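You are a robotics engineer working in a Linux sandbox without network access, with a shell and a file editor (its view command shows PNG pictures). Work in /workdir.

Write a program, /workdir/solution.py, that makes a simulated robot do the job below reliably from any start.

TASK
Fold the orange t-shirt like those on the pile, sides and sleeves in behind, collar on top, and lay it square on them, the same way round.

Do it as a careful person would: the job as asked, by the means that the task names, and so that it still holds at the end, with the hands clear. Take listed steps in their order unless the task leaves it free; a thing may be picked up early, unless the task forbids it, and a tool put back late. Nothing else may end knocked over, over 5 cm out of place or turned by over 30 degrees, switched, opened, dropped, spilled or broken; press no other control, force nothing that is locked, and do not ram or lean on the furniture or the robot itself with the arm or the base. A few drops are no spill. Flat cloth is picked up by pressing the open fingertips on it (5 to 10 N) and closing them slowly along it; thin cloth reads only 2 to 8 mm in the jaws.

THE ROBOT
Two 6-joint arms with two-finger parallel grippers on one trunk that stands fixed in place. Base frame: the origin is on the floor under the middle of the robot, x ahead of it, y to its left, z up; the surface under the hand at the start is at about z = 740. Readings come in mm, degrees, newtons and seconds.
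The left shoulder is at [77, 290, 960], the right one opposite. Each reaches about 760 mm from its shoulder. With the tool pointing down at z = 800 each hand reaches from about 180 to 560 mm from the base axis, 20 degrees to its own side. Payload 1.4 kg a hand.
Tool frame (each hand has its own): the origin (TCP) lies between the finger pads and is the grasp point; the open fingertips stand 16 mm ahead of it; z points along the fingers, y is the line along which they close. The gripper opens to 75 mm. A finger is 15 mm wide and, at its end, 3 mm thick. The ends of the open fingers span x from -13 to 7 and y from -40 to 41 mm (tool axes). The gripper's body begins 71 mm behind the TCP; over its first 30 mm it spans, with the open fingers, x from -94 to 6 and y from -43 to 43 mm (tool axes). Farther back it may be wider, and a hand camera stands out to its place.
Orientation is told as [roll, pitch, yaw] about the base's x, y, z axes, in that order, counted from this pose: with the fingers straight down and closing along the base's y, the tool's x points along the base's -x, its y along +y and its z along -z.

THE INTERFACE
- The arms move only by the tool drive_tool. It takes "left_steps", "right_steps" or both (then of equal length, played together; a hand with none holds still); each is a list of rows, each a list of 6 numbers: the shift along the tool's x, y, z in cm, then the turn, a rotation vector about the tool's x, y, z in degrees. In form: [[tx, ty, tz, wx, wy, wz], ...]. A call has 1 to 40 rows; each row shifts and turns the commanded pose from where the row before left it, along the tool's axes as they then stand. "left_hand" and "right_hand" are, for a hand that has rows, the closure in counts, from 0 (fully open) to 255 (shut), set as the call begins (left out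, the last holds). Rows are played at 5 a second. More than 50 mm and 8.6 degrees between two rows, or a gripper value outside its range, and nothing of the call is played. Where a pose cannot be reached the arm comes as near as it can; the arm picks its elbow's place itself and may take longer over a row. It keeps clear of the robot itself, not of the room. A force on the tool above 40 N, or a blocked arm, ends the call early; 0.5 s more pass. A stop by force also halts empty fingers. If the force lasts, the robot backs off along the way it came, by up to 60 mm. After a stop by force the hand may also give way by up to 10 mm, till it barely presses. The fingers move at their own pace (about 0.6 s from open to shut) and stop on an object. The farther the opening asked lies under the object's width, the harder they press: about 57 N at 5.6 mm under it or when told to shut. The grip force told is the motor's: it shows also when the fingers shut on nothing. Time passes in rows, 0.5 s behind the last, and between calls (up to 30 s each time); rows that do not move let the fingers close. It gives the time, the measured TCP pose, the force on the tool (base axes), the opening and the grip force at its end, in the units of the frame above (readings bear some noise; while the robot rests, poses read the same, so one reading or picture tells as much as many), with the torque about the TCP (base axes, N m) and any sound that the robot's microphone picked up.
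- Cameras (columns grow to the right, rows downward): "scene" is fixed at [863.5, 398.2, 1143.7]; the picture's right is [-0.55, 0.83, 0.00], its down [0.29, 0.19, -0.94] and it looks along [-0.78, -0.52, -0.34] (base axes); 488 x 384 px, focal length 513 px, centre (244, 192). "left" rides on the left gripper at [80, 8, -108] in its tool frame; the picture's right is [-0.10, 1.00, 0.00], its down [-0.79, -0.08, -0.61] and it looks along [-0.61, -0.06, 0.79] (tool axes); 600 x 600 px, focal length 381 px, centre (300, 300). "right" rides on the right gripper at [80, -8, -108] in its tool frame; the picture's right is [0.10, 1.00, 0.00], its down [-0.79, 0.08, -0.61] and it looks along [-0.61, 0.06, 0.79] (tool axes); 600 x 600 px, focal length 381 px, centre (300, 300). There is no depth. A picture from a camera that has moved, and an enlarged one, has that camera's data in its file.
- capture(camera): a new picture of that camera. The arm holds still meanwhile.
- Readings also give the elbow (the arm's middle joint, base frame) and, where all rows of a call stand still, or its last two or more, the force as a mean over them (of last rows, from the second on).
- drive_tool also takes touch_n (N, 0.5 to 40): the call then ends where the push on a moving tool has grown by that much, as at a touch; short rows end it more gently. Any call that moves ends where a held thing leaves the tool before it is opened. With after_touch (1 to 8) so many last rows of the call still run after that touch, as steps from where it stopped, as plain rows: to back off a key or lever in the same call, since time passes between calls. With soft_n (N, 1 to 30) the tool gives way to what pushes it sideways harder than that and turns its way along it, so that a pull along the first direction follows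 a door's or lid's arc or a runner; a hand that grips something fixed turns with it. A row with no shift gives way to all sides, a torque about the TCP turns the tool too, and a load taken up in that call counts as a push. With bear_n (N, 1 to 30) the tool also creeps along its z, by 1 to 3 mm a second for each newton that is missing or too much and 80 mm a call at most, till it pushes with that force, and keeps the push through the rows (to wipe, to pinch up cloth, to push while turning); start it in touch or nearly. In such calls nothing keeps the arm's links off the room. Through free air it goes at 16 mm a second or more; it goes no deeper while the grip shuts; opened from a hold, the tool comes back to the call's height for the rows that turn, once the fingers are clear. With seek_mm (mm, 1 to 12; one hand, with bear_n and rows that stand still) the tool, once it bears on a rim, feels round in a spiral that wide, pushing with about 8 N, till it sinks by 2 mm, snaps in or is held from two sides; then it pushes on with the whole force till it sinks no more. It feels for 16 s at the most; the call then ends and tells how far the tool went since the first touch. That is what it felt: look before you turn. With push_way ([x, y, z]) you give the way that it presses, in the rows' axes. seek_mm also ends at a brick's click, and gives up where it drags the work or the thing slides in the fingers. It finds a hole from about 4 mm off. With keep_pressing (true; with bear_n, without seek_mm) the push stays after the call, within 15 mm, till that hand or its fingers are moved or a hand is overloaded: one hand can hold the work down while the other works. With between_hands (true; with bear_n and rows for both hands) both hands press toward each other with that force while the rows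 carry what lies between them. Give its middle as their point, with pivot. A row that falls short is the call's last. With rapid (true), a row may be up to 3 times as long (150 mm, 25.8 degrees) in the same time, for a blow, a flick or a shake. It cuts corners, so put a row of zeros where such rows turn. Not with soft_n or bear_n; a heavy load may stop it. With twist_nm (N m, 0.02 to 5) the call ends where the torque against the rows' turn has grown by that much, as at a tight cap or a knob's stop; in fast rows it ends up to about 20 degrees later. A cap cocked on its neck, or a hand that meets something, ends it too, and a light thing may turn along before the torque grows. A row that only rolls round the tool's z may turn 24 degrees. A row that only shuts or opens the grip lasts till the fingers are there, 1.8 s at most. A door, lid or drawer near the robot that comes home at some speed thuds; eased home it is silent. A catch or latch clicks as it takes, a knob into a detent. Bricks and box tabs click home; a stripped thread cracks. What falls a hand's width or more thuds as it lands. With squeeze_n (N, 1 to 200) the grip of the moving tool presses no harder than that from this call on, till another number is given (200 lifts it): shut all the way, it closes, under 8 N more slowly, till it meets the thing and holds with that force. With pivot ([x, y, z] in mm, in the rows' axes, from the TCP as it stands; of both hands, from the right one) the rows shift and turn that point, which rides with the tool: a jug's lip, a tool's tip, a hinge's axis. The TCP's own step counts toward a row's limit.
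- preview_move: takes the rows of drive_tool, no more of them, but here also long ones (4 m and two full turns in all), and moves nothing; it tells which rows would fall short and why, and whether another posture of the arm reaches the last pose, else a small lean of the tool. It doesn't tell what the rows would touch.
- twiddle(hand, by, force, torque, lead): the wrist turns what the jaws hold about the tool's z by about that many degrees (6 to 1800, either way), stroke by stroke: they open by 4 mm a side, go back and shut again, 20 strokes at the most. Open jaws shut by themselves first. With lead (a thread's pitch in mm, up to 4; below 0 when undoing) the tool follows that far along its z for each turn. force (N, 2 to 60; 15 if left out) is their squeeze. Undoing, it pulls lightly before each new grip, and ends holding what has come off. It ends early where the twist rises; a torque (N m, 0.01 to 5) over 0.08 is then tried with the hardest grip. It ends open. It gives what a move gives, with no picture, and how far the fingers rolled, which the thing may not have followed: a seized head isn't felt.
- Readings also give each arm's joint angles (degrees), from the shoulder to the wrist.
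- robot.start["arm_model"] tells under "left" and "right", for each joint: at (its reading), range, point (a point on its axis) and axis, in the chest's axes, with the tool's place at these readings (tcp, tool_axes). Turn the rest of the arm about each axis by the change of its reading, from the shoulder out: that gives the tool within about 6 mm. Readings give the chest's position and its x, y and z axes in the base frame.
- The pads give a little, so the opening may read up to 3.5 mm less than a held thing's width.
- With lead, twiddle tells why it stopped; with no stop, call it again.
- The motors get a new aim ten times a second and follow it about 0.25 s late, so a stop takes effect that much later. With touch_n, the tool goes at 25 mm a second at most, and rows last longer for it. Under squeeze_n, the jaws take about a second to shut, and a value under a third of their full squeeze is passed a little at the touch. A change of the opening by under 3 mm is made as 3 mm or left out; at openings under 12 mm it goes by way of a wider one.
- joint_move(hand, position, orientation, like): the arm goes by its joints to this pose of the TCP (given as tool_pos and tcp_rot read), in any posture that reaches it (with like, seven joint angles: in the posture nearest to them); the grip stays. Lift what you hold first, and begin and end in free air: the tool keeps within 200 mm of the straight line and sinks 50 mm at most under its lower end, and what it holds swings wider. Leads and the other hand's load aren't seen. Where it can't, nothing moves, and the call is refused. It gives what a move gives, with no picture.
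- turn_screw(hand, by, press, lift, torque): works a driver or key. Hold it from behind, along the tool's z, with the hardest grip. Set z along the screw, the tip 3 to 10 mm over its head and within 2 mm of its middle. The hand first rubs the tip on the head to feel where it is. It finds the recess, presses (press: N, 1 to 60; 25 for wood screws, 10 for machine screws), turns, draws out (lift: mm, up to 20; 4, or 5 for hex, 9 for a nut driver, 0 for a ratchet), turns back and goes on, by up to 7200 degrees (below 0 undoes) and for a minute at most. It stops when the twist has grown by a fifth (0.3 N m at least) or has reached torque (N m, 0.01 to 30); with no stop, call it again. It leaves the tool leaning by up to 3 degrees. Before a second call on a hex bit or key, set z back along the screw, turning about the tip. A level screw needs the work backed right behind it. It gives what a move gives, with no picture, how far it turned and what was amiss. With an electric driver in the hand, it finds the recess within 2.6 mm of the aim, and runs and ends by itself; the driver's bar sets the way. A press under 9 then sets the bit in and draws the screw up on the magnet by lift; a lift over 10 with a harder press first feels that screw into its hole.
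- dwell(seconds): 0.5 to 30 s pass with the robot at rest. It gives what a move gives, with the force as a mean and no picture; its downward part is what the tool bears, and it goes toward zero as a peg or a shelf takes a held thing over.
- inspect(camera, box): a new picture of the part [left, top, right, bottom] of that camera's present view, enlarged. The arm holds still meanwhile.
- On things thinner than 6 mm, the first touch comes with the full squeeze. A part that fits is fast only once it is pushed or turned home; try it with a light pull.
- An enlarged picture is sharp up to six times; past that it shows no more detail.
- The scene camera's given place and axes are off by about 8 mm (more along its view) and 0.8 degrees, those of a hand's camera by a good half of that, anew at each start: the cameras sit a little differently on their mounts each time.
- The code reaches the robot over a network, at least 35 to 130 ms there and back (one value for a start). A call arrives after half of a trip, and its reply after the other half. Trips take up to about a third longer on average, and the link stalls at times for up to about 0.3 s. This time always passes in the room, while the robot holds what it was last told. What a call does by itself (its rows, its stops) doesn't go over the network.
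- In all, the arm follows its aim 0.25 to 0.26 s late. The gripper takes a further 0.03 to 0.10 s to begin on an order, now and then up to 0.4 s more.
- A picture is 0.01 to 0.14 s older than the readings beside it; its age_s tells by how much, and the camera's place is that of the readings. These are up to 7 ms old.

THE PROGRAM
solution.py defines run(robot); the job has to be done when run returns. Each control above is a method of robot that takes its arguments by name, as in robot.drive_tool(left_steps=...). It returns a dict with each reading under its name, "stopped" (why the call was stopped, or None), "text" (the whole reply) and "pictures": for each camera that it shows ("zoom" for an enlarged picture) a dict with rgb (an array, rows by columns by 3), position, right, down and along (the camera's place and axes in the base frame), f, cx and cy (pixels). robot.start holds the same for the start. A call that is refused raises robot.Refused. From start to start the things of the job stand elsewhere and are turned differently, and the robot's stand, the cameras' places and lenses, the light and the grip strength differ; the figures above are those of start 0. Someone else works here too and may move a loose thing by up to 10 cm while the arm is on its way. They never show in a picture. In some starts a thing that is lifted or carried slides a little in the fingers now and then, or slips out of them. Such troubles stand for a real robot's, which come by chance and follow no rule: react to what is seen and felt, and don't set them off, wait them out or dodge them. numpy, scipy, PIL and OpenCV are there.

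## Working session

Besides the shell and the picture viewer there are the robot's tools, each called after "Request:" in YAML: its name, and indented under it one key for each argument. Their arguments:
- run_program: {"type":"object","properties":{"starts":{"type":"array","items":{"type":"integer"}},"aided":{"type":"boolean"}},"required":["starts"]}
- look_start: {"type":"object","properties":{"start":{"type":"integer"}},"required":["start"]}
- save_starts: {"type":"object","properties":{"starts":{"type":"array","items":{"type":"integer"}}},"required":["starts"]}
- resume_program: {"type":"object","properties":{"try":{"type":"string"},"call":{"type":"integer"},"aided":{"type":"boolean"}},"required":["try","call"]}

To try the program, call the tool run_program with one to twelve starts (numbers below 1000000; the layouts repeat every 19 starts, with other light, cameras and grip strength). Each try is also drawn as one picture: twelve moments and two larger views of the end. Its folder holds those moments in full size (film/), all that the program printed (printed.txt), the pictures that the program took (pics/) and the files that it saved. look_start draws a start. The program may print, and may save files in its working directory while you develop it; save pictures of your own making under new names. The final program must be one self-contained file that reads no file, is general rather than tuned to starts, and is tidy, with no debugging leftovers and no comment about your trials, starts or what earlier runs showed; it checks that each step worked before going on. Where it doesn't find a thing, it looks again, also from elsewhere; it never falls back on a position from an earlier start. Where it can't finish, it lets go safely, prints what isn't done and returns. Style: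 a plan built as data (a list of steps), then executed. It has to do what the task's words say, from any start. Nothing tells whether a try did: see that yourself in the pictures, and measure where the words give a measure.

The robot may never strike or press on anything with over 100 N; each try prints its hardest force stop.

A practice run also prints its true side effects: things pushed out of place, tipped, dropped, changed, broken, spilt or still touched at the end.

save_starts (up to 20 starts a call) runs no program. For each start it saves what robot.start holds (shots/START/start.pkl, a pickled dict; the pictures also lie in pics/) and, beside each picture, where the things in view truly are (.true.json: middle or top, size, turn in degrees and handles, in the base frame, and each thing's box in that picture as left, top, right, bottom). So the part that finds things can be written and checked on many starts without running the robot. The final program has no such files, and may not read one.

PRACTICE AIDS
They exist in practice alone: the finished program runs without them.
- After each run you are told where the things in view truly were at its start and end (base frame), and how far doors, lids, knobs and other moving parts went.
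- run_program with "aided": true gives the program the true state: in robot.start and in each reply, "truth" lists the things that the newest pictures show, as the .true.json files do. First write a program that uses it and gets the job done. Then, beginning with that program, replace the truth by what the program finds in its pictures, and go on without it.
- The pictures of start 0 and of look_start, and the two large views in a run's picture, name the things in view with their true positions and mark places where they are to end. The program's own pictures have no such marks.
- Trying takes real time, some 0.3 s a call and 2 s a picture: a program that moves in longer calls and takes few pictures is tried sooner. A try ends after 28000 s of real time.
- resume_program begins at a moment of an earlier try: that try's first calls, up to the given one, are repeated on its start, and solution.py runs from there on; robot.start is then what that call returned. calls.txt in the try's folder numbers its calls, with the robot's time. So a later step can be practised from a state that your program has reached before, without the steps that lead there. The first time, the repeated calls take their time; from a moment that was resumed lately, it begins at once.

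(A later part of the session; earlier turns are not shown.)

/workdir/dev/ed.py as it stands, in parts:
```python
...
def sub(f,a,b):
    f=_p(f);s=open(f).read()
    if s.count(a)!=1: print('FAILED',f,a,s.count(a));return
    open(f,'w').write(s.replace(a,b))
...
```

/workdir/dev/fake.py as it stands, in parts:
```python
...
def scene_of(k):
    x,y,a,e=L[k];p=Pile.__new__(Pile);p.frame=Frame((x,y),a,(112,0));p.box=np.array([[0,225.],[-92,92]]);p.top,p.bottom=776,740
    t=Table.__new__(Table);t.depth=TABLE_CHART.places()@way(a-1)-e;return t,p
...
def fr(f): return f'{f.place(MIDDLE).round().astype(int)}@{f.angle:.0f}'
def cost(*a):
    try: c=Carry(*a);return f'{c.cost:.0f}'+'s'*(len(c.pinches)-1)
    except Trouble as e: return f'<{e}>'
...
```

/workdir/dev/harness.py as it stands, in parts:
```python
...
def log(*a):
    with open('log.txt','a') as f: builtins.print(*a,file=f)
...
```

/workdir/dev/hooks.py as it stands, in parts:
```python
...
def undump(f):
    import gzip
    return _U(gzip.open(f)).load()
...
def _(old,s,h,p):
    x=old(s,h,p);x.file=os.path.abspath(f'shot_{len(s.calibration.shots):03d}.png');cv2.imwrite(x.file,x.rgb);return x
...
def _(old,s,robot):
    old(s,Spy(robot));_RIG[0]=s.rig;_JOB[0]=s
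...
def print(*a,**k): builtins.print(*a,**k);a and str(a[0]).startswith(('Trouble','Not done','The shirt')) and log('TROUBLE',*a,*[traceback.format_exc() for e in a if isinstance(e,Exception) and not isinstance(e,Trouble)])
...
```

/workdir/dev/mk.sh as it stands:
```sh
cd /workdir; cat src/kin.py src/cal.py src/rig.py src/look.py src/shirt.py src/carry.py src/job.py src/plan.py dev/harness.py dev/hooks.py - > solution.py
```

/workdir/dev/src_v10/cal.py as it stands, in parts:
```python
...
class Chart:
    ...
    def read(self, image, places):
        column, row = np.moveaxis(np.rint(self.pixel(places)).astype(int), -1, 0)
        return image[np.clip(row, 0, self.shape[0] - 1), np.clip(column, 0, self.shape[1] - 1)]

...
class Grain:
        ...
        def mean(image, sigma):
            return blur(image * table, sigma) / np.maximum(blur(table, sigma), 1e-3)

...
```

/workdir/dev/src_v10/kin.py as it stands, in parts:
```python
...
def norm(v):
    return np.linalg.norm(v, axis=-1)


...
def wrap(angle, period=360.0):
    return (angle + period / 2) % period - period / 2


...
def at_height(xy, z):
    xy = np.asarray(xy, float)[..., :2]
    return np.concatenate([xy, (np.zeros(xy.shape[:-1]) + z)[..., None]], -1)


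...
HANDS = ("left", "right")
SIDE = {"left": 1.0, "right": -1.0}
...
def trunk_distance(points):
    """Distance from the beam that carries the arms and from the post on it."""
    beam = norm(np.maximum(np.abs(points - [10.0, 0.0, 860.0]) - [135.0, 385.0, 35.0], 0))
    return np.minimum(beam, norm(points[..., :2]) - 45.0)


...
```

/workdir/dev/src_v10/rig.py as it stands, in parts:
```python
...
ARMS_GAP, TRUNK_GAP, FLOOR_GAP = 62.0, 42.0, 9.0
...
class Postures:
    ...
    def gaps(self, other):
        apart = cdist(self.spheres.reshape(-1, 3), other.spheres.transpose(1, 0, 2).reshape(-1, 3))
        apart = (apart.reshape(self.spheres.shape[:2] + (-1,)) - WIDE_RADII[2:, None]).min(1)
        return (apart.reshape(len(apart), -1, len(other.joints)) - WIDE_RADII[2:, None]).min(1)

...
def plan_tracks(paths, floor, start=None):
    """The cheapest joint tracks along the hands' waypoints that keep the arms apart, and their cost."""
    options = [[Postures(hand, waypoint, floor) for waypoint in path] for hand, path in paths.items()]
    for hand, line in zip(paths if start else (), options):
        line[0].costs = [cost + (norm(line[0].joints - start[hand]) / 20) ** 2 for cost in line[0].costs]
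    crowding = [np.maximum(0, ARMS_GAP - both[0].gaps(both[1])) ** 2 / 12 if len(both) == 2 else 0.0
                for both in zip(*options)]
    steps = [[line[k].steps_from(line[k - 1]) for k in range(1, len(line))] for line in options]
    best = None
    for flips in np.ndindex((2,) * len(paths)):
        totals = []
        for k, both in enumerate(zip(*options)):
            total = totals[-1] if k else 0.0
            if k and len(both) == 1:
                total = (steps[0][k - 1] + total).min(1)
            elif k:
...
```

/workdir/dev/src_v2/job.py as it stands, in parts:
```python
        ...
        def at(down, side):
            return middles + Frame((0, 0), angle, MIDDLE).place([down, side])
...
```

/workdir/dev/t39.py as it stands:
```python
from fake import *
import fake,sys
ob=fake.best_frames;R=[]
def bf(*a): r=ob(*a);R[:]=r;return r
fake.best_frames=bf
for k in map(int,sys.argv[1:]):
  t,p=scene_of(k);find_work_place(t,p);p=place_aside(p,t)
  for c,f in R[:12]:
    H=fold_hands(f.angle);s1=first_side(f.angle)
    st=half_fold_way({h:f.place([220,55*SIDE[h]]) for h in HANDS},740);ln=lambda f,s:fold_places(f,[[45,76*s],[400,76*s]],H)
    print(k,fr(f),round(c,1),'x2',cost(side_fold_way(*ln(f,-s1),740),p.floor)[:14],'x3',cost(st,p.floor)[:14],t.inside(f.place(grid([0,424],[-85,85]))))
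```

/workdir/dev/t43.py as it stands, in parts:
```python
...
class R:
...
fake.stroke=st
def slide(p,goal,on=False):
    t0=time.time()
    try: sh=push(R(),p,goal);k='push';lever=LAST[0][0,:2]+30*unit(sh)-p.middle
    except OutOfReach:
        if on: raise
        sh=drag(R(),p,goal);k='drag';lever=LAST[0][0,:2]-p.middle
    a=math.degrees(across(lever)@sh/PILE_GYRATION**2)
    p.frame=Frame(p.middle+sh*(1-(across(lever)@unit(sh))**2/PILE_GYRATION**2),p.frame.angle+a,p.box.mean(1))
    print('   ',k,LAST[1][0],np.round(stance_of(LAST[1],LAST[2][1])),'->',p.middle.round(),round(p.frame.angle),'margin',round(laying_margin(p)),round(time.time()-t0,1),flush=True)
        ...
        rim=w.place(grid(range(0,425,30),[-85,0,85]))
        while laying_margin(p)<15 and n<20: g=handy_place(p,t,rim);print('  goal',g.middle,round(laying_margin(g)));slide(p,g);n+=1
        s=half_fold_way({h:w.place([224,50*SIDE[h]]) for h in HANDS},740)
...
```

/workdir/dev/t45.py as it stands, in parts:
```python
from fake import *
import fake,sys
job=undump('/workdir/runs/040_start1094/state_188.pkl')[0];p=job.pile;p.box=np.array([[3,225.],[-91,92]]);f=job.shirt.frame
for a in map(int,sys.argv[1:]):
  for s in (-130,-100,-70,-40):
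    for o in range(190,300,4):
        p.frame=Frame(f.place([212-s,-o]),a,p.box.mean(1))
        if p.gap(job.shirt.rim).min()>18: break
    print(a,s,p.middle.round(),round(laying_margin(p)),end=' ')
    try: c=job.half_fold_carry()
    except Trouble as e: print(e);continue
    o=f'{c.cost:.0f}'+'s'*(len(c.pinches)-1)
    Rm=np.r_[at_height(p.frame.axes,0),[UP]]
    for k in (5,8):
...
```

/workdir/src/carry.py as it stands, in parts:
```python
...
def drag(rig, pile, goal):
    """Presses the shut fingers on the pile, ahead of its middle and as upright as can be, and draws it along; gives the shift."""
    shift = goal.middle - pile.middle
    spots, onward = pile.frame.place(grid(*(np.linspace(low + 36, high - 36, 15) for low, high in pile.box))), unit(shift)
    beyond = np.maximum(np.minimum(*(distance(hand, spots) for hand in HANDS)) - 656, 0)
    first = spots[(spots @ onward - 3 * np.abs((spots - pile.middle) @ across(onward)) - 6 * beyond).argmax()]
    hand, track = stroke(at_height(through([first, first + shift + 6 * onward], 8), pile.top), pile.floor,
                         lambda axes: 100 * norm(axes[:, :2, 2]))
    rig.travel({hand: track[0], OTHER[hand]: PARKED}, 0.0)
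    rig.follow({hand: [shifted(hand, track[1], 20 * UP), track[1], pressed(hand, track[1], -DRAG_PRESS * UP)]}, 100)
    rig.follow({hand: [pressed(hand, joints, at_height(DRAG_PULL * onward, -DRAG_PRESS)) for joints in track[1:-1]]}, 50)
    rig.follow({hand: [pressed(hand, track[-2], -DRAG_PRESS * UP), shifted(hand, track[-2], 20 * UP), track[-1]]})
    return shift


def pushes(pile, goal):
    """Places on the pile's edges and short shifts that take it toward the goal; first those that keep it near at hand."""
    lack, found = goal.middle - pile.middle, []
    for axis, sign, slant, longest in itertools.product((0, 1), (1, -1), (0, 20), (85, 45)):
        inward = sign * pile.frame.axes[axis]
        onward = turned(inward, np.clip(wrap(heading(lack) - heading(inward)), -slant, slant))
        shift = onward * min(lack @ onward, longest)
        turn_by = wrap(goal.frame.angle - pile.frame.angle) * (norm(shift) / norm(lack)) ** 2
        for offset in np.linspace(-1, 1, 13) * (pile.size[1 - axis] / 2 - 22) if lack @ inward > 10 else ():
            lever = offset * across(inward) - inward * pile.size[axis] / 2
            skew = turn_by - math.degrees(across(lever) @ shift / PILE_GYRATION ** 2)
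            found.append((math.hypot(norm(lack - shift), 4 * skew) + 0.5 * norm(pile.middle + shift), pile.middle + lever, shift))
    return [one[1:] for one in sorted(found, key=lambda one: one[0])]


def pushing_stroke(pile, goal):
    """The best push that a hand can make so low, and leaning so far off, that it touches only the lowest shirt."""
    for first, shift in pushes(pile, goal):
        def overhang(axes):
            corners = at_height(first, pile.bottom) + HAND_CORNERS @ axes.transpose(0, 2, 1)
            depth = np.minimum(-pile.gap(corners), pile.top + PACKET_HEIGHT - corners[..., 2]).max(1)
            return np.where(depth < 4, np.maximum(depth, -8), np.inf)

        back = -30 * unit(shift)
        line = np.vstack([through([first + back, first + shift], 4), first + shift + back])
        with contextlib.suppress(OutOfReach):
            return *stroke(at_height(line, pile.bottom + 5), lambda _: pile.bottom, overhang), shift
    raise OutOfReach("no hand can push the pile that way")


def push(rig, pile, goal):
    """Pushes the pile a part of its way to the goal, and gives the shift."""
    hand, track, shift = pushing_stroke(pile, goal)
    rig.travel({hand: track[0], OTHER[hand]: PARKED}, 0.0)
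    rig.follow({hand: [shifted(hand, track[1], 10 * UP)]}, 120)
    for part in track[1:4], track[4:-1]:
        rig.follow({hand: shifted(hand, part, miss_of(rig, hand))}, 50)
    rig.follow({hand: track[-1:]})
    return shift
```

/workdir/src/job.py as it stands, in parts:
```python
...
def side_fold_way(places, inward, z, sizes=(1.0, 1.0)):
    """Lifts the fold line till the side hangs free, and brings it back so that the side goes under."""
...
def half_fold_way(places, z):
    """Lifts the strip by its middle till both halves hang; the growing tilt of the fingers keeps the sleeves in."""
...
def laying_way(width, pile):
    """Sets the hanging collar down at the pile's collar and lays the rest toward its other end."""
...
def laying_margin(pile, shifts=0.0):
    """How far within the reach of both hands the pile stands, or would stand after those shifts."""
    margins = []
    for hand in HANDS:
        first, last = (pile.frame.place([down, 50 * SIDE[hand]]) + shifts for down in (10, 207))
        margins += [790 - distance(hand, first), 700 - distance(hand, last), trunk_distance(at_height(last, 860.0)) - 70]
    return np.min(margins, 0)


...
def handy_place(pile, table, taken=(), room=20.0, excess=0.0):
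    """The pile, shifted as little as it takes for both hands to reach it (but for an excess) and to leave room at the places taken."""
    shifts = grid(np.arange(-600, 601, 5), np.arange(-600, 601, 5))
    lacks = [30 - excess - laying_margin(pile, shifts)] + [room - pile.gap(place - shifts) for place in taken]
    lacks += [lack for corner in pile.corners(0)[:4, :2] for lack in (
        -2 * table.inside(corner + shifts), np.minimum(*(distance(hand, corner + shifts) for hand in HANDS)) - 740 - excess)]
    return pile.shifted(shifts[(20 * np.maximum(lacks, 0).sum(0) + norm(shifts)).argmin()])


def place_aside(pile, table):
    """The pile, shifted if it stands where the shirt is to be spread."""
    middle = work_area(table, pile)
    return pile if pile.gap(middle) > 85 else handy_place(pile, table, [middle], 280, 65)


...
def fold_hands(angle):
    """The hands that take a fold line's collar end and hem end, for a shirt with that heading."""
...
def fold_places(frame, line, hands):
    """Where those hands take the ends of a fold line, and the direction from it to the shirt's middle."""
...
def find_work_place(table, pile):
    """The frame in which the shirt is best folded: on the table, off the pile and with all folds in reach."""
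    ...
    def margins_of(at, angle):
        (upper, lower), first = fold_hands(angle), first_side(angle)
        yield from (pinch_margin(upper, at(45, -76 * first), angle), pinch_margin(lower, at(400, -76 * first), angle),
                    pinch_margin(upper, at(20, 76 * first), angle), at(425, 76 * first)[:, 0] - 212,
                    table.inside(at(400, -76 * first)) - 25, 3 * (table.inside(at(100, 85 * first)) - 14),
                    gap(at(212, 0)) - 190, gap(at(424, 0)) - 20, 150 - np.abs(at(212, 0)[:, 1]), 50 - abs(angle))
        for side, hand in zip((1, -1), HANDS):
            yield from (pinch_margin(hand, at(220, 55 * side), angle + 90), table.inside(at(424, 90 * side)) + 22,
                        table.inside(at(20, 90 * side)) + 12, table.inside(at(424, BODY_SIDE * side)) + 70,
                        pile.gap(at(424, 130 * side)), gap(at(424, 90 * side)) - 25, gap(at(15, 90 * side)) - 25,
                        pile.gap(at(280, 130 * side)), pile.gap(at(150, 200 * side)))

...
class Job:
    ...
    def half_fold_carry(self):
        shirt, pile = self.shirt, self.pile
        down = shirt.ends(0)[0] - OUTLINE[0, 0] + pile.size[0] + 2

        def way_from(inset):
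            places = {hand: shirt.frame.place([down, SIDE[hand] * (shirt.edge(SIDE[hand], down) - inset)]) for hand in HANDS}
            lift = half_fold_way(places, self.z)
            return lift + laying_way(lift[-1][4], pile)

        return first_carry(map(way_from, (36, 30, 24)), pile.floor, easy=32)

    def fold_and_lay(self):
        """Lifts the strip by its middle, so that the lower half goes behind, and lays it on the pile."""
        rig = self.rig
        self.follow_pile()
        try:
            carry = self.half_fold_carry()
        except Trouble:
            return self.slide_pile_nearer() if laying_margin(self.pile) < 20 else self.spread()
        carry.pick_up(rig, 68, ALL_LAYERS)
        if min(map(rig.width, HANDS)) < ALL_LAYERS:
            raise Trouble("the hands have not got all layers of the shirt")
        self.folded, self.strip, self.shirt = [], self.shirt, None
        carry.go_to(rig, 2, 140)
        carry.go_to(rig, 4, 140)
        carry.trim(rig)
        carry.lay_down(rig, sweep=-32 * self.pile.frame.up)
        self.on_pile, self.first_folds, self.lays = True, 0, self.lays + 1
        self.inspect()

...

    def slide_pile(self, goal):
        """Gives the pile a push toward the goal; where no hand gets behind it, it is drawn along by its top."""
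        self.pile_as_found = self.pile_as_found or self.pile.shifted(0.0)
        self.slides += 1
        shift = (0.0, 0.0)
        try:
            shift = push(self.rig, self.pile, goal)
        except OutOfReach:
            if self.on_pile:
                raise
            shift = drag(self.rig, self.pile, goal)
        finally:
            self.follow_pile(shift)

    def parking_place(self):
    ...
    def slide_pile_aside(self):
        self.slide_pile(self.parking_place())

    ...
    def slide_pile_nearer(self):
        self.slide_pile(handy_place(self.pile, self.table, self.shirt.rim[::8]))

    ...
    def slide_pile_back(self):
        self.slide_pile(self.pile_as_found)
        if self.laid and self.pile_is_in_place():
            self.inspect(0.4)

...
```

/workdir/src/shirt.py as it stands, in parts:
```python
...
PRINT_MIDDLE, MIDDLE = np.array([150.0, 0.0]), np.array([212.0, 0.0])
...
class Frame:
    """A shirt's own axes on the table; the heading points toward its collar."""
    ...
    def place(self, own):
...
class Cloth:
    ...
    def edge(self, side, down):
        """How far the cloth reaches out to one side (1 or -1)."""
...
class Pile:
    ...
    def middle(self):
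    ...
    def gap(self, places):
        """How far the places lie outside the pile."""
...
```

```bash
cd /workdir && cat dev/fake.py dev/ed.py | head -120; cat dev/hooks.py dev/harness.py | head -150
```

```text
# offline: work places for all layouts
import os;os.chdir('/tmp')
exec(open('/workdir/solution.py').read());log=print
L={0:(463,-353,1,215),2:(513,-203,1,265),3:(463,-253,1,215),6:(463,-203,1,215),9:(513,-303,1,265),10:(463,-303,1,215),16:(513,-253,1,265),1:(789,-134,46,204),17:(718,-205,46,104),15:(612,113,46,259),11:(148,-577,-44,259)}
def scene_of(k):
    x,y,a,e=L[k];p=Pile.__new__(Pile);p.frame=Frame((x,y),a,(112,0));p.box=np.array([[0,225.],[-92,92]]);p.top,p.bottom=776,740
    t=Table.__new__(Table);t.depth=TABLE_CHART.places()@way(a-1)-e;return t,p
def tile(ims,C,name='a'):
    ims=list(ims);H=max(i.shape[0] for i in ims);W=max(i.shape[1] for i in ims)
    ims=[cv2.copyMakeBorder(i if i.ndim==3 else np.dstack([i]*3),0,H-i.shape[0]+2,0,W-i.shape[1]+2,cv2.BORDER_CONSTANT) for i in ims]
    while len(ims)%C: ims.append(ims[0]*0)
    cv2.imwrite(f'/workdir/pics/{name}.png',np.vstack([np.hstack(ims[i:i+C]) for i in range(0,len(ims),C)])[:,:,::-1])
def fr(f): return f'{f.place(MIDDLE).round().astype(int)}@{f.angle:.0f}'
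def cost(*a):
    try: c=Carry(*a);return f'{c.cost:.0f}'+'s'*(len(c.pinches)-1)
    except Trouble as e: return f'<{e}>'
if __name__=='__main__':
  for k in L:
    t,p=scene_of(k);t0=time.time()
    try: f=find_work_place(t,p)
    except Trouble as e: print(k,e);continue
    print(k,'work',fr(f),round(time.time()-t0,1),end=' ');H=fold_hands(f.angle)
    pl={h:f.place([220,56*SIDE[h]]) for h in HANDS};st=half_fold_way(pl,740);s1=first_side(f.angle)
    ln=lambda f,s:fold_places(f,[[45,76*s],[400,76*s]],H)
    print('x2',cost(side_fold_way(*ln(f,-s1),740),p.floor),'x3',cost(st,p.floor),cost(st+laying_way(st[-1][4],p),p.floor))
    tp=turning_place(t,p,s1);print('   turn',fr(tp))
    for tw in(0,1):
        for w,nh in((250,None),(450,None),(260,H)):
            g=spreading_places(t,p,w,tw,nh)[0];sw=[station(abreast(np.array([430,50]),90,w),1205)]+spreading_way(g,w,740)
            print('    ',['away','toward'][tw],w,fr(g),cost(sw,p.floor,90,HANDS,{h:joints_for(h,np.array([430,50+SIDE[h]*w/2,1205]),attitude(0,55)) for h in HANDS}),*(['x1']+[cost(carried_fold_way(*ln(a,s),*ln(b,s),740,248+abs(76*s)),p.floor)[:45] for a,b,s in([(g,f,s1)] if tw else [(g,tp,1.66*s1),(tp,f,s1)])] if nh else []),end='')
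        print()
def _p(f): return '/workdir/'+(f if '.' in f else f'src/{f}.py')
def sub(f,a,b):
    f=_p(f);s=open(f).read()
    if s.count(a)!=1: print('FAILED',f,a,s.count(a));return
    open(f,'w').write(s.replace(a,b))
def cut(f,a,b,new=''):
    f=_p(f);s=open(f).read()
    if a not in s or b and b not in s[s.index(a):]: print('FAILED cut',f,a,b);return
    i=s.index(a);j=s.index(b,i) if b else len(s);open(f,'w').write(s[:i]+new+s[j:])
# ---- dev hooks
START=int(os.getcwd().split('start')[-1].split('_')[0]) if 'start' in os.getcwd() else 0
VAR=START//19
class _P(pickle.Pickler):
    def persistent_id(s,o):
        if isinstance(o,type) and globals().get(o.__name__) is o and o.__module__==Rig.__module__: return ('cls',o.__name__)
        if isinstance(o,(Spy,Grain)): return ('none',)
class _U(pickle.Unpickler):
    def persistent_load(s,p): return globals()[p[1]] if p[0]=='cls' else None
def dump(o,f):
    import gzip
    with gzip.open(f,'wb',1) as g: _P(g).dump(o)
def undump(f):
    import gzip
    return _U(gzip.open(f)).load()
def save(job):
    r=job.rig.robot;c=job.rig.calibration;keep=[(s.rgb,s.clear) for s in c.shots];rp=job.rig.reply;job.rig.reply={k:v for k,v in rp.items() if k!='pictures'}
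    for s in c.shots: s.rgb=None
    dump((job,r.calls,r.tr),f'state_{r.calls:03d}.pkl');job.rig.reply=rp
    for s,k in zip(c.shots,keep): s.rgb=k[0]
def load_state(run,call):
    job,calls,tr=undump(f'/workdir/runs/{run}/state_{call:03d}.pkl');c=job.rig.calibration
    for s in c.shots: s.rgb=cv2.imread(s.file)
    c.grains=[Grain(s,c.table_z) for s in c.shots];return job,calls,tr
def resume(robot,run,call,folded=None):
    job,calls,tr=load_state(run,call);robot=job.rig.robot=Spy(robot);robot.calls=calls;robot.tr=tr;_RIG[0]=job.rig;_JOB[0]=job;job.folded=folded or job.folded;return job
_JOB=[None]
def hook(cls,name):
    def deco(f):
        old=getattr(cls,name);setattr(cls,name,lambda *a,**k:f(old,*a,**k))
    return deco
@hook(Rig,'shot_of')
def _(old,s,h,p):
    x=old(s,h,p);x.file=os.path.abspath(f'shot_{len(s.calibration.shots):03d}.png');cv2.imwrite(x.file,x.rgb);return x
@hook(Job,'__init__')
def _(old,s,robot):
    old(s,Spy(robot));_RIG[0]=s.rig;_JOB[0]=s
def draw(job,view,frame=None,name=''):
    im=view.rgb.copy();ch=view.chart;t=job.rig.robot.tr
    for p in grid(range(0,1000,100),range(-800,800,100)): cv2.drawMarker(im,tuple(ch.pixel(p).astype(int).tolist()),(0,0,255) if p[0]==500 and p[1]==0 else (0,0,0),0,8,2)
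    if frame is not None: cv2.polylines(im,[ch.pixel(frame.place(OUTLINE)).astype(np.int32)],True,(0,0,255),1)
    if job.pile: cv2.polylines(im,[ch.pixel(job.pile.corners(0)[[0,1,3,2]]).astype(np.int32)],True,(255,255,0),1)
    if t:
        for i,p in enumerate(t['own_corners']+[t['neck']]): cv2.putText(im,'hHsSn'[i],tuple((ch.pixel(p)+[-5,5]).astype(int).tolist()),0,.6,(255,255,255),2)
    show(im,f'{job.rig.robot.calls}{name}')
@hook(Job,'look')
def _(old,s,*a):
    old(s,*a);c=s.shirt;t=s.rig.robot.tr or {}
    log('LOOK',s.rig.robot.calls,_TAG[0][2:8],'mid',*((c.frame.place(MIDDLE),round(c.frame.angle)) if c.frame else (c.middle,)),'front',int(c.front_up),'print',round(c.print_score,2),'open',t.get('lies_open'),'top',t.get('top_z'),'held',s.edges_held[-1:],'band',int(s.band_is_flat()),
        *(['\n  ends',*[c.ends(b).round() for b in(-68,-54,0,54,68)],'edges',*[c.span(c.frame,1,a).round() for a in range(60,410,80)],'pr',c.frame.own(c.print_frame.place(PRINT_MIDDLE))] if c.frame else []))
    draw(s,c.view,c.frame,_TAG[0][2:8]);save(s)
@hook(Job,'survey')
def _(old,s):
    try: old(s)
    finally:
        p=s.pile
        if p: log('PILE',p.middle,p.frame.angle,p.box.ravel(),round(p.top,1),'table',round(s.z,1),'WORK',*((s.work_place.place(MIDDLE),s.work_place.angle) if s.work_place else ()))
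        if not s.shirt: save(s)
@hook(Carry,'pick_up')
def _(old,s,rig,*op):
    log('CARRY cost',round(float(s.cost),1),s.pinches)
    for i in s.marks: log('   ',*[np.round(stance_of(h,t[i])).astype(int) for h,t in s.tracks.items()])
    old(s,rig,*op);log('PICKED',[rig.width(h) for h in s.tracks])
def peek(rig,cams=('scene',)):
    for c in cams: show(rig.robot.capture(camera=c)['pictures'][c]['rgb'],'p'+c[0])
def final_view(job):
    draw(job,TopView(job.final,chart_around(job.pile.middle,200,.5),job.pile.top+12),None,'final');log('FINAL',job.rig.robot.tr)
def print(*a,**k): builtins.print(*a,**k);a and str(a[0]).startswith(('Trouble','Not done','The shirt')) and log('TROUBLE',*a,*[traceback.format_exc() for e in a if isinstance(e,Exception) and not isinstance(e,Trouble)])
def go(job,limit=9,until=None,secs=1e9):
    for _ in range(limit):
        left=list(itertools.takewhile(lambda step: not step.is_done(job), PLAN[::-1]))[::-1]
        if not left or left[0].action is until: return True
        name=left[0].action.__name__
        if time.time()-_T0>secs+{'fold_second_side':120,'draw_pile_nearer':300,'fold_and_lay':400,'push_pile_back':600}.get(name,0): return
        tag(f"  {name.replace('fold_','').ljust(6,'_')} real {time.time()-_T0:.0f}")
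        job.attempt(getattr(Job,name))
_la=look_at
_SH=[]
def look_at(rig,places):
    r=_la(rig,places);_SH.extend(r);return r
@hook(Job,'faults')
def _(old,s):
    _SH.clear();r=old(s);shots=list(_SH)
    p=s.pile;h,f=locate_print(shots,p.middle,p.top+30);v=TopView(shots,chart_around(p.middle,260),p.top+18);rim=rim_of(patches_of(v,s.table)[0],v.chart)[0];o=p.frame.own(rim)
    log('PACKET',round(max(r),2),'rise',round(h-p.top),*((p.frame.own(f.place(PRINT_MIDDLE))-PRINT_MIDDLE,wrap(f.angle-p.frame.angle)) if f else ()),'out',round(p.gap(rim).max()),'collar/right',p.box[:,0]-o.min(0),'fold/left',o.max(0)-p.box[:,1])
    s.final=shots;final_view(s);save(s);return r
RUN=int(os.path.basename(os.getcwd())[:3]) if 'start' in os.getcwd() else 0
_ps=press_and_shut
def press_and_shut(rig,goals,opening):
    _ps(rig,goals,opening);log('PINCH',opening,*[f'{h[0]}{rig.width(h)}' for h in goals])

def plog(s,w): log('PILEAT',w,s.pile.middle,round(s.pile.frame.angle,1),'margin',round(laying_margin(s.pile)),'off',s.pile.middle-(s.pile_as_found or s.pile).middle)
@hook(Job,'slide_pile')
def _(old,s,g):
    log('GOAL',g.middle)
    try: old(s,g)
    finally: plog(s,'pushed');draw(s,TopView(_SH[-2:],chart_around(s.pile.middle,200,1),s.pile.top-10+20*s.on_pile),None,'slid');save(s)

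# ---- dev harness
import pickle,time,os,traceback,builtins
np.set_printoptions(suppress=True,linewidth=200,precision=1)
_T0=time.time(); _N=[0]; _TAG=['']; _RIG=[None]
def log(*a):
    with open('log.txt','a') as f: builtins.print(*a,file=f)
def tag(t): _TAG[0]=t; log('##',t)
def stance_of(hand, joints):
    place, axes = pose_of(hand, joints)
    yaw = heading(axes[:, 1]) - 90.0
    yaw = outward(hand, place) + wrap(yaw - outward(hand, place))
    return np.r_[place, yaw, math.degrees(math.atan2(axes[:2, 2] @ way(yaw), -axes[2, 2]))]
class Spy:
    def __init__(s,robot):
        s.r=robot;s.Refused=robot.Refused;s.start=robot.start;s.last=robot.start;s.calls=0;s.tr=None;s.note(s.start)
    def note(s,r):
        for t in r.get('truth') or []:
            if t['name'].startswith('orange'): s.tr=t
    def drive_tool(s,**k):
        r=s.r.drive_tool(**k);s.last=r;s.calls+=1;s.note(r)
        o=f"{s.calls} real {time.time()-_T0:.0f} sim {r['time_s']} {(r['stopped'] or '')[:90]}"
        for h in HANDS:
            if h+'_steps' in k:
                g=_RIG[0];g.reply=r
                o+=f" | {h[0]}{len(k[h+'_steps'])} {np.round(stance_of(h,g.corrected(h,g.read_joints(h)))).astype(int)} miss {np.round(pose_of(h,g.joints(h))[0]-g.tip(h)).astype(int)} F {g.force(h)} w {g.width(h)}"
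        log(o,*[f'{a}={b}' for a,b in k.items() if a[:4] not in('left','righ')],*[f'{a}: {b}' for a,b in r.items() if not a.startswith(('left_','right_','chest')) and 'joints allow' not in a and a not in('stopped','text','time_s','truth','pictures')])
        return r
    def keep(s,r,cam,key):
        s.calls+=1;s.note(r)
        return r
    def capture(s,camera): return s.keep(s.r.capture(camera=camera),camera,camera)
    def inspect(s,camera,box): return s.keep(s.r.inspect(camera=camera,box=box),camera,'zoom')
    def joint_move(s,**k):
        r=s.r.joint_move(**k);s.last=r;s.calls+=1;s.note(r);log(s.calls,'joint_move',r['time_s'],r[k['hand']+'_tool_pos'],k);return r
    def dwell(s,**k):
        r=s.r.dwell(**k);s.last=r;s.calls+=1;s.note(r);return r
_V=[0]
def show(im,name=''):
    cv2.imwrite(f'view_{_V[0]:02d}_{name}.png',im[:,:,::-1]);_V[0]+=1
```

```bash
cd /workdir && python3 - <<'E'
exec(open('dev/ed.py').read())
sub('job','''150 - np.abs(at(212, 0)[:, 1]), 50 - abs(angle))''','''150 - np.abs(at(212, 0)[:, 1]),
                    50 - abs(angle), 60 - abs(wrap(angle - pile.frame.angle)))''')
E
sh dev/mk.sh </dev/null; cd dev; cat > t46.py <<'E'
from fake import *
for k in L:
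    t,p=scene_of(k);print(k,fr(find_work_place(t,p)),place_aside(p,t).middle.round(),flush=True)
E
python3 t46.py
```

```text
0 [470 110]@16 [ 463. -353.]
2 [490 130]@16 [ 513. -203.]
3 [470 110]@16 [ 463. -253.]
6 [470 120]@16 [ 463. -203.]
9 [490 120]@16 [ 513. -303.]
10 [470 110]@16 [ 463. -303.]
16 [490 120]@16 [ 513. -253.]
1 [480 140]@16 [ 789. -134.]
17 [460 120]@24 [ 718. -205.]
15 [490 170]@16 [ 702. -147.]
11 [ 530 -130]@-24 [ 148. -577.]
```

```bash
cd /workdir/dev; timeout 500 python3 t45.py -44 -34 -24
```

```text
-44 -130 [ 335. -289.] 18 53 l5 d[-8 -1 -5] r[-2 10 2] r5 d[-1 4 -9] r[-7 6 3] l8 d[-1 -4 -9] r[-5 8 -3] r8 d[ 7 -4 -5] r[-6 -2 -7]
-44 -100 [ 361. -306.] 28 the arms would be in each other's way
-44 -70 [ 388. -318.] 3 the arms would be in each other's way
-44 -40 [ 413. -335.] -25 the left hand cannot reach [ 532. -360. 1045.]
-34 -130 [ 342. -275.] 22 43 l5 d[-5 -4 -7] r[-5 9 -1] r5 d[-1 4 -9] r[-5 8 4] l8 d[-1 -4 -9] r[-5 8 -3] r8 d[ 7 -4 -5] r[-6 0 -8]
-34 -100 [ 368. -291.] 47 37 l5 d[-8 -2 -5] r[-4 9 2] r5 d[-1 4 -9] r[-7 6 3] l8 d[ 0 0 -10] r[-5 9 0] r8 d[ -1 -2 -10] r[-3 9 -2]
-34 -70 [ 395. -304.] 24 the arms would be in each other's way
-34 -40 [ 420. -320.] -4 the arms would be in each other's way
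-24 -130 [ 344. -271.] 23 42 l5 d[-4 -5 -7] r[-7 7 -1] r5 d[-1 4 -9] r[-5 8 4] l8 d[-1 -4 -9] r[-5 8 -3] r8 d[ 7 -4 -5] r[-6 0 -8]
-24 -100 [ 371. -284.] 50 36 l5 d[-5 -4 -7] r[-5 9 -1] r5 d[-1 4 -9] r[-7 6 3] l8 d[ 0 0 -10] r[-7 7 0] r8 d[ 0 0 -10] r[-5 9 0]
-24 -70 [ 398. -297.] 43 the arms would be in each other's way
-24 -40 [ 427. -306.] 18 the arms would be in each other's way
```

```bash
cd /workdir && python3 - <<'E'
exec(open('dev/ed.py').read())
sub('carry','''    shift = goal.middle - pile.middle
    spots''','''    shift = goal - pile.middle
    spots''')
sub('carry','''def pushes(pile, goal):
    """Places on the pile's edges and short shifts that take it toward the goal; first those that keep it near at hand."""
    lack, found = goal.middle - pile.middle, []''','''def pushes(pile, goal, angle):
    """Places on the pile's edges and short shifts that take it toward a goal and heading; first those that keep it near."""
    lack, found = goal - pile.middle, []''')
sub('carry','''turn_by = wrap(goal.frame.angle - pile.frame.angle) * (norm(shift) / norm(lack)) ** 2''','''turn_by = np.clip(wrap(angle - pile.frame.angle), -norm(shift) / 15, norm(shift) / 15)''')
sub('carry','def pushing_stroke(pile, goal):','def pushing_stroke(pile, goal, angle):')
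sub('carry','in pushes(pile, goal):','in pushes(pile, goal, angle):')
sub('carry','def push(rig, pile, goal):','def push(rig, pile, goal, angle):')
sub('carry','= pushing_stroke(pile, goal)','= pushing_stroke(pile, goal, angle)')
sub('job','def slide_pile(self, goal):','def slide_pile(self, goal, angle):')
sub('job','push(self.rig, self.pile, goal)','push(self.rig, self.pile, goal, angle)')
sub('job','''toward the goal; where''','''toward a goal and heading; where''')
sub('job','''        self.slide_pile(self.parking_place())''','''        self.slide_pile(self.parking_place().middle, self.parking_place().frame.angle)''')
sub('job','''self.shirt.rim[::8]))''','''self.shirt.rim[::8]).middle, self.shirt.frame.angle)''')
sub('job','''self.slide_pile(self.pile_as_found)''','''self.slide_pile(self.pile_as_found.middle, self.pile_as_found.frame.angle)''')
sub('dev/hooks.py','''def _(old,s,g):
    log('GOAL',g.middle)
    try: old(s,g)''','''def _(old,s,g,a):
    log('GOAL',g,round(a))
    try: old(s,g,a)''')
sub('dev/t43.py','def slide(p,goal,on=False):','def slide(p,goal,on=False,ang=None):')
sub('dev/t43.py','push(R(),p,goal)','push(R(),p,goal.middle,goal.frame.angle if ang is None else ang)')
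sub('dev/t43.py','drag(R(),p,goal)','drag(R(),p,goal.middle)')
sub('dev/t43.py','round(laying_margin(g)));slide(p,g)','round(laying_margin(g)));slide(p,g,False,w.angle)')
E
sh dev/mk.sh </dev/null; cd dev; timeout 560 python3 t43.py 040_start1094:71 040_start1098:18 040_start1087:15 040_start1100:15
```

```text
040_start1094 home [ 129.3 -569.1] aside [ 129.3 -569.1] work [ 530 -130]@-24
  sleeve gap [768.1 800.3]
  goal [ 349.3 -309.1] 31
    push r [  68. -680.  747.  -37.   24.] -> [ 183. -506.] -38 margin -75 0.0
  goal [ 352.9 -315.7] 31
    push r [ 130. -620.  747.  -29.   35.] -> [ 234. -441.] -33 margin -33 0.0
  goal [ 354.1 -321.3] 33
    push r [ 192. -560.  747.  -19.   43.] -> [ 279. -373.] -28 margin -43 0.0
  goal [ 354.1 -332.5] 32
    push r [ 200. -468.  747.    8.   43.] -> [ 339. -318.] -25 margin 18 0.0
  lay <the arms would be in each other's way> gap 70.0
    push r [ 452. -236.  747.  -36.   35.] -> [ 287. -380.] -31 margin -34 0.0
    push r [ 392. -300.  747.  -42.   43.] -> [ 234. -444.] -36 margin -28 0.0
    push r [ 344. -372.  747.  -55.   35.] -> [ 183. -505.] -43 margin -82 0.0
    push r [ 265. -414.  747.  -87.   43.] -> [ 129. -569.] -44 margin -133 0.0
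040_start1098 home [611.8 104.1] aside [ 701.8 -140.9] work [500 180]@16
    push l [668. 241. 746. -14.  43.] -> [577.  27.] 47 margin 63 0.0
    push l [504. 122. 746.  46.  13.] -> [628. -42.] 47 margin 49 0.0
    push l [565.  64. 746.  40.  25.] -> [ 678. -109.] 45 margin 20 0.0
    push r [598. -22. 746.  61.  25.] -> [ 702. -141.] 46 margin -19 0.0
  sleeve gap [ 15.1 -14.3]
  goal [611.6 -55.7] 70
    drag r [ 664. -104.  779.  124.   -5.] -> [612. -56.] 46 margin 70 1.8
  lay 57s gap 41.0
    push r [ 659. -176.  746.  -20.   25.] -> [574.  20.] 44 margin 69 0.1
    push r [ 522. -123.  746.  -34.   18.] -> [611.  96.] 47 margin -3 0.0
040_start1087 home [ 779.8 -140.6] aside [ 779.8 -140.6] work [490 150]@16
  sleeve gap [54.  24.8]
  goal [ 629.8 -140.6] 33
    drag r [ 694. -149.  775.  117.   -6.] -> [ 630. -141.] 44 margin 37 3.3
  lay 39 gap 99.0
    push r [ 507. -214.  745.  -60.   -9.] -> [ 707. -106.] 47 margin -1 0.0
    push r [591. -51. 745.  68.  25.] -> [ 780. -141.] 47 margin -80 0.0
040_start1100 home [ 720.3 -189.3] aside [ 720.3 -189.3] work [460 130]@24
  sleeve gap [47.8 17.1]
  goal [ 630.3 -134.3] 33
    drag r [ 671. -161.  776.  117.   -5.] -> [ 630. -134.] 49 margin 33 3.5
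  lay 45 gap 97.0
    push r [526. -70. 743.  68.  25.] -> [ 703. -179.] 49 margin -49 0.0
```

```bash
cd /workdir/dev; cat > t47.py <<'E'
from fake import *
import fake,sys
job=undump('/workdir/runs/040_start1094/state_188.pkl')[0];p=job.pile;p.box=np.array([[3,225.],[-91,92]]);w=job.work_place
oa=fake.arms_gap
def ag(j):
    r=oa(j);print('   gaps',r.round().astype(int));return r
fake.arms_gap=ag
for x,y,a in [(339,-318,-25),(361,-306,-44),(398,-297,-24)]:
    p.frame=Frame((x,y),a,p.box.mean(1))
    s=half_fold_way({h:w.place([224,50*SIDE[h]]) for h in HANDS},740)
    print('  lay',cost(s+laying_way(s[-1][4],p),p.floor))
E
python3 t47.py
```

```text
   gaps [ 82  67  58  48  58  66  75  75  76  78  88  90  93  94  95  98 100 101  99 100 100  98  98  98  97  97  96  96  96  96  96  95  94  93  94  94  95  91  83  78  71  67  66  53  50  62  51  56  66]
   gaps [233 228 224 212 175 140 108  94  82  70  62  54  48  58  66  75  75  76  78  88  90  93  94  95  98 100 101  99 100 100  98  98  98  97  97  96  96  96  96  96  95  94  93  94  94  95  91  83  78
  71  67  66  53  50  62  51  56  66]
   gaps [198 194 192 191 160 130  95  82  71  64  58  52  48  58  66  75  75  76  78  88  90  93  94  95  98 100 101  99 100 100  98  98  98  97  97  96  96  96  96  96  95  94  93  94  94  95  91  83  78
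  71  67  66  53  50  62  51  56  66]
  lay <the arms would be in each other's way>
   gaps [ 71  55  47  39  51  61  75  75  76  78  88  90  93  94  95  98  99  99  98  99 100  99 100 100  99  98  97  97  97  97  97  97  97  97  97  98  99  98  98  98  98  97  97  94  92  93  91  84  78
  78  78  78]
   gaps [225 225 223 211 175 139 104  87  70  54  49  45  39  50  61  75  75  76  78  88  90  93  94  95  98  99  99  98  99 100  99 100 100  99  98  97  97  97  97  97  97  97  97  97  98  99  98  98  98
  98  97  97  94  92  93  91  84  78  78  78  78]
   gaps [198 194 192 191 163 125  86  76  69  66  57  47  39  52  61  75  75  76  78  88  90  93  94  95  98  99  99  98  99 100  99 100 100  99  98  97  97  97  97  97  97  97  97  97  98  99  98  98  98
  98  97  97  94  92  93  91  84  78  78  78  78]
  lay <the arms would be in each other's way>
   gaps [71 55 47 39 51 61 75 73 70 69 78 88 92 93 94 97 99 99 99 98 97 96 96 97 98 98 98 98 98 98 98 98 97 98 97 96 96 94 94 96 94 92 90 82 75 69 68 68 69]
   gaps [225 225 223 211 175 139 104  87  70  54  49  45  39  50  61  75  73  70  69  78  88  92  93  94  97  99  99  99  98  97  96  96  97  98  98  98  98  98  98  98  98  97  98  97  96  96  94  94  96
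  94  92  90  82  75  69  68  68  69]
   gaps [198 194 192 191 163 125  86  76  69  66  57  47  39  52  61  75  73  70  69  78  88  92  93  94  97  99  99  99  98  97  96  96  97  98  98  98  98  98  98  98  98  97  98  97  96  96  94  94  96
  94  92  90  82  75  69  68  68  69]
  lay <the arms would be in each other's way>
```

```bash
cd /workdir/dev; cat > t48.py <<'E'
from fake import *
import fake,sys
job=undump('/workdir/runs/040_start1094/state_188.pkl')[0];p=job.pile;p.box=np.array([[3,225.],[-91,92]]);w=job.shirt.frame
print(fr(w),job.shirt.edge(1,224),job.shirt.edge(-1,224))
a=int(sys.argv[1])
for y in (-260,-285,-310,-335):
  o=''
  for x in (340,365,390,415):
    p.frame=Frame((x,y),a,p.box.mean(1))
    s=half_fold_way({h:w.place([224,54*SIDE[h]]) for h in HANDS},740)
    o+=f' | {x},{y} m{laying_margin(p):.0f} g{p.gap(job.shirt.rim).min():.0f} c'+cost(s+laying_way(s[-1][4],p),p.floor)[:10]
  print(a,o,flush=True)
E
export OMP_NUM_THREADS=1; time (python3 t48.py -25 > /tmp/a & python3 t48.py -36 > /tmp/b; wait); cat /tmp/a /tmp/b
```

```text
[ 548 -144]@-25 81.0 87.0
-25  | 340,-260 m19 g13 c47s | 365,-260 m44 g3 c<the arms  | 390,-260 m69 g-8 c<the arms  | 415,-260 m59 g-18 c<the arms 
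-25  | 340,-285 m19 g36 c<the arms  | 365,-285 m44 g25 c<the arms  | 390,-285 m56 g15 c<the arms  | 415,-285 m40 g4 c<the arms 
-25  | 340,-310 m19 g59 c<the arms  | 365,-310 m44 g48 c<the arms  | 390,-310 m36 g38 c<the arms  | 415,-310 m21 g27 c<the arms 
-25  | 340,-335 m19 g81 c47s | 365,-335 m29 g71 c<the arms  | 390,-335 m15 g60 c<the arms  | 415,-335 m1 g50 c<the hands
[ 548 -144]@-25 81.0 87.0
-36  | 340,-260 m20 g7 c<the arms  | 365,-260 m45 g-8 c<the arms  | 390,-260 m59 g-17 c<the arms  | 415,-260 m44 g-29 c<the arms 
-36  | 340,-285 m20 g27 c<the arms  | 365,-285 m45 g13 c<the arms  | 390,-285 m39 g3 c<the arms  | 415,-285 m24 g-10 c<the arms 
-36  | 340,-310 m20 g48 c54s | 365,-310 m33 g36 c<the arms  | 390,-310 m19 g24 c<the arms  | 415,-310 m4 g11 c<the hands
-36  | 340,-335 m20 g69 c52s | 365,-335 m12 g58 c<the arms  | 390,-335 m-2 g45 c<the arms  | 415,-335 m-16 g33 c<the left 
real	0m50.237s
user	1m21.889s
sys	0m14.778s
```

```bash
cd /workdir && python3 - <<'E'
exec(open('dev/ed.py').read())
sub('rig','''    crowding = [np.maximum(0, ARMS_GAP - both[0].gaps(both[1])) ** 2 / 12 if len(both) == 2 else 0.0
                for both in zip(*options)]
''','''    lacks = [np.maximum(0, ARMS_GAP - both[0].gaps(both[1])) if len(both) == 2 else 0.0 for both in zip(*options)]
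    crowding = [lack ** 2 / 12 + 100 * (lack > 10) for lack in lacks]
''')
E
sh dev/mk.sh </dev/null; cd dev;export OMP_NUM_THREADS=1; time (python3 t48.py -25 > /tmp/a & python3 t48.py -36 > /tmp/b; wait); cat /tmp/a /tmp/b; python3 t39.py 11
```

```text
[ 548 -144]@-25 81.0 87.0
-25  | 340,-260 m19 g13 c47s | 365,-260 m44 g3 c<the hands | 390,-260 m69 g-8 c<the hands | 415,-260 m59 g-18 c<the hands
-25  | 340,-285 m19 g36 c<the hands | 365,-285 m44 g25 c<the hands | 390,-285 m56 g15 c<the hands | 415,-285 m40 g4 c<the hands
-25  | 340,-310 m19 g59 c<the hands | 365,-310 m44 g48 c<the hands | 390,-310 m36 g38 c<the hands | 415,-310 m21 g27 c<the hands
-25  | 340,-335 m19 g81 c47s | 365,-335 m29 g71 c<the hands | 390,-335 m15 g60 c<the hands | 415,-335 m1 g50 c<the hands
[ 548 -144]@-25 81.0 87.0
-36  | 340,-260 m20 g7 c<the hands | 365,-260 m45 g-8 c<the hands | 390,-260 m59 g-17 c<the hands | 415,-260 m44 g-29 c<the hands
-36  | 340,-285 m20 g27 c<the hands | 365,-285 m45 g13 c<the hands | 390,-285 m39 g3 c<the hands | 415,-285 m24 g-10 c<the hands
-36  | 340,-310 m20 g48 c54s | 365,-310 m33 g36 c<the hands | 390,-310 m19 g24 c<the hands | 415,-310 m4 g11 c<the hands
-36  | 340,-335 m20 g69 c52s | 365,-335 m12 g58 c<the hands | 390,-335 m-2 g45 c<the hands | 415,-335 m-16 g33 c<the left 
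11 [ 530 -110]@-68 16.5 x2 8 x3 <the hands wou [354.4 421.6 -34.5  32.7]
11 [ 520 -110]@-62 17.5 x2 6 x3 <the hands wou [365.  414.5 -41.6   7.9]
11 [ 520 -110]@-56 18.2 x2 7 x3 <the hands wou [377.4 411.  -38.   -4.4]
11 [ 530 -130]@-16 19.7 x2 <the right han x3 8 [434.  352.6  62.7 -18.6]
11 [ 540 -110]@-74 20.1 x2 9 x3 <the hands wou [345.6 426.9 -25.7  55.7]
11 [ 520 -100]@-50 23.0 x2 7 x3 <the hands wou [382.7 398.6 -39.8 -23.9]
11 [ 530 -130]@-24 23.3 x2 10 x3 14 [437.5 373.9  41.5 -22.1]
11 [ 540 -100]@-80 23.5 x2 10 x3 <the hands wou [317.3 416.3 -29.2  69.8]
11 [540 -80]@-86 27.2 x2 11 x3 <the hands wou [283.7 395.1 -36.3  75.1]
11 [550 -70]@-92 29.8 x2 10 x3 <the hands wou [262.5 386.2 -27.4  96.3]
11 [490   0]@38 35.3 x2 11 x3 12 [198.9  29.1 145.8 -23.9]
11 [ 520 -100]@-44 35.3 x2 10 x3 45s [391.5 389.8 -31.  -32.7]
real	0m56.574s
user	1m30.774s
sys	0m15.626s
```

```bash
cd /workdir/dev; cat > t48.py <<'E'
from fake import *
import fake,sys
job=undump('/workdir/runs/040_start1094/state_188.pkl')[0];p=job.pile;p.box=np.array([[3,225.],[-91,92]]);w=job.shirt.frame
a,hw=map(int,sys.argv[1:3])
if len(sys.argv)>3: w=Frame(list(map(int,sys.argv[3:5])),int(sys.argv[5]),MIDDLE)
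print(fr(w),hw,'x2',cost(side_fold_way(*fold_places(w,[[45,76],[400,76]],fold_hands(w.angle)),740,(1.06,.76)),p.floor))
for y in (-285,-310,-335):
  o=''
  for x in (340,365,390):
    p.frame=Frame((x,y),a,p.box.mean(1))
    s=half_fold_way({h:w.place([224,hw*SIDE[h]]) for h in HANDS},740)
    o+=f' | {x},{y} m{laying_margin(p):.0f} c'+cost(s+laying_way(s[-1][4],p),p.floor)[:10]
  print(a,o,flush=True)
E
export OMP_NUM_THREADS=1; time ( (python3 t48.py -27 60;python3 t48.py -27 66; python3 t48.py -27 54 530 -130 -24) > /tmp/a & (python3 t48.py -27 54 545 -140 -20;python3 t48.py -27 54 530 -130 -20; python3 t48.py -27 54 545 -140 -16) > /tmp/b; wait); cat /tmp/a /tmp/b
```

```text
[ 548 -144]@-25 60 x2 <the right hand cannot reach [ 732. -148.  740.]>
-27  | 340,-285 m19 c43 | 365,-285 m44 c36 | 390,-285 m52 c36
-27  | 340,-310 m19 c44 | 365,-310 m44 c37 | 390,-310 m32 c<the hands
-27  | 340,-335 m19 c43s | 365,-335 m26 c38 | 390,-335 m12 c<the hands
[ 548 -144]@-25 66 x2 <the right hand cannot reach [ 732. -148.  740.]>
-27  | 340,-285 m19 c<the arms  | 365,-285 m44 c31 | 390,-285 m52 c31
-27  | 340,-310 m19 c43 | 365,-310 m44 c32 | 390,-310 m32 c<the hands
-27  | 340,-335 m19 c43s | 365,-335 m26 c33 | 390,-335 m12 c50s
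[ 530 -130]@-24 54 x2 10
-27  | 340,-285 m19 c50 | 365,-285 m44 c33 | 390,-285 m52 c<the hands
-27  | 340,-310 m19 c51 | 365,-310 m44 c<the hands | 390,-310 m32 c<the hands
-27  | 340,-335 m19 c53 | 365,-335 m26 c<the hands | 390,-335 m12 c<the hands
[ 545 -140]@-20 54 x2 <the right hand cannot reach [ 728. -126.  740.]>
-27  | 340,-285 m19 c42 | 365,-285 m44 c25 | 390,-285 m52 c33
-27  | 340,-310 m19 c40s | 365,-310 m44 c34 | 390,-310 m32 c34
-27  | 340,-335 m19 c41s | 365,-335 m26 c36 | 390,-335 m12 c<the hands
[ 530 -130]@-20 54 x2 <the right hand cannot reach [ 713. -116.  740.]>
-27  | 340,-285 m19 c41 | 365,-285 m44 c32 | 390,-285 m52 c<the hands
-27  | 340,-310 m19 c38s | 365,-310 m44 c33 | 390,-310 m32 c<the hands
-27  | 340,-335 m19 c39s | 365,-335 m26 c<the hands | 390,-335 m12 c<the hands
[ 545 -140]@-16 54 x2 <the right hand cannot reach [ 726. -113.  740.]>
-27  | 340,-285 m19 c41 | 365,-285 m44 c24 | 390,-285 m52 c32
-27  | 340,-310 m19 c36s | 365,-310 m44 c25 | 390,-310 m32 c33
-27  | 340,-335 m19 c45 | 365,-335 m26 c35 | 390,-335 m12 c35
real	1m31.356s
user	2m29.400s
sys	0m25.079s
```

```bash
cd /workdir && python3 - <<'E'
exec(open('dev/ed.py').read())
sub('job','trunk_distance(at_height(last, 860.0)) - 70]','trunk_distance(at_height(last, 860.0)) - 80]')
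sub('job','[30 - excess - laying_margin','[35 - excess - laying_margin')
sub('job','[middle], 280, 65)','[middle], 280, 70)')
sub('job','- 740 - excess)]','- 735 - excess)]')
sub('job','(36, 30, 24)), pile.floor','(36, 30, 24, 19)), pile.floor')
sub('job','laying_margin(self.pile) < 20 else','laying_margin(self.pile) < 25 else')
sub('dev/t43.py','''s=half_fold_way({h:w.place([224,50*SIDE[h]]) for h in HANDS},740)
        print('  lay',cost(s+laying_way(s[-1][4],p),p.floor),''','''ss=[half_fold_way({h:w.place([224,q*SIDE[h]]) for h in HANDS},740) for q in (50,56,62,67)]
        print('  lay',[cost(s+laying_way(s[-1][4],p),p.floor) for s in ss],''')
E
sh dev/mk.sh </dev/null; cd dev; export OMP_NUM_THREADS=1; python3 t43.py 040_start1094:71 040_start1098:18 >/tmp/a & python3 t43.py 040_start1087:15 040_start1100:15 > /tmp/b; wait; cat /tmp/a /tmp/b
```

```text
040_start1094 home [ 129.3 -569.1] aside [ 129.3 -569.1] work [500  10]@38
  sleeve gap [642.2 639.1]
  goal [ 354.3 -309.1] 26
    push r [  68. -680.  747.  -37.   24.] -> [ 183. -506.] -38 margin -75 0.0
  goal [ 363.5 -306.4] 33
    push r [ 131. -621.  747.  -29.   35.] -> [ 234. -442.] -33 margin -42 0.0
  goal [ 369.5 -306.9] 37
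    push r [ 193. -561.  747.  -19.   43.] -> [ 279. -373.] -28 margin -52 0.0
  goal [ 369.2 -317.9] 36
    push r [ 214. -475.  747.  -36.   -9.] -> [ 340. -318.] -22 margin 9 0.0
  goal [ 369.7 -317.8] 39
    push r [ 285. -426.  747.    8.   43.] -> [ 353. -303.] -21 margin 22 0.3
  lay ['32s', '31', '31', '28'] gap 31.0
    push l [ 460. -215.  747.  -30.   43.] -> [ 299. -367.] -25 margin -32 0.0
    push r [ 412. -285.  747.  -39.   43.] -> [ 247. -429.] -31 margin -40 0.0
    push r [ 352. -350.  747.  -54.   43.] -> [ 194. -492.] -37 margin -67 0.0
    push r [ 304. -421.  747.  -72.   43.] -> [ 142. -554.] -43 margin -120 0.0
040_start1098 home [611.8 104.1] aside [ 701.8 -140.9] work [490 190]@16
    push l [668. 241. 746. -14.  43.] -> [577.  27.] 47 margin 63 0.0
    push l [504. 122. 746.  46.  13.] -> [628. -42.] 47 margin 49 0.0
    push l [565.  64. 746.  40.  25.] -> [ 678. -109.] 45 margin 20 0.0
    push r [598. -22. 746.  61.  25.] -> [ 702. -141.] 46 margin -19 0.0
  sleeve gap [29.3 -0.2]
  goal [601.6 -45.7] 75
    drag r [ 664. -104.  779.  125.   -5.] -> [602. -46.] 46 margin 75 2.0
  lay ['91s', '39', '37', '40'] gap 41.0
    push r [ 659. -155.  746.   -8.   25.] -> [564.  31.] 47 margin 72 0.0
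    push r [489. -89. 746. -42.  13.] -> [610. 102.] 47 margin -6 0.0
040_start1087 home [ 779.8 -140.6] aside [ 779.8 -140.6] work [490 150]@16
  sleeve gap [54.  24.8]
  goal [ 624.8 -140.6] 37
    drag r [ 694. -149.  775.  117.   -6.] -> [ 625. -141.] 44 margin 41 3.9
  lay ['38', '38', '38', '38'] gap 98.0
    push r [ 502. -214.  745.  -60.   -9.] -> [ 702. -106.] 47 margin 3 0.0
    push r [586. -52. 745.  68.  25.] -> [ 780. -141.] 47 margin -79 0.0
040_start1100 home [ 720.3 -189.3] aside [ 720.3 -189.3] work [460 130]@24
  sleeve gap [47.8 17.1]
  goal [ 625.3 -134.3] 36
    drag r [ 671. -161.  776.  118.   -5.] -> [ 625. -134.] 49 margin 36 3.6
  lay ['44', '43', '44', '44'] gap 94.0
    push r [520. -71. 743.  68.  25.] -> [ 699. -177.] 49 margin -45 0.0
    push r [ 585. -124.  743.   34.   43.] -> [ 720. -189.] 50 margin -70 0.0
```

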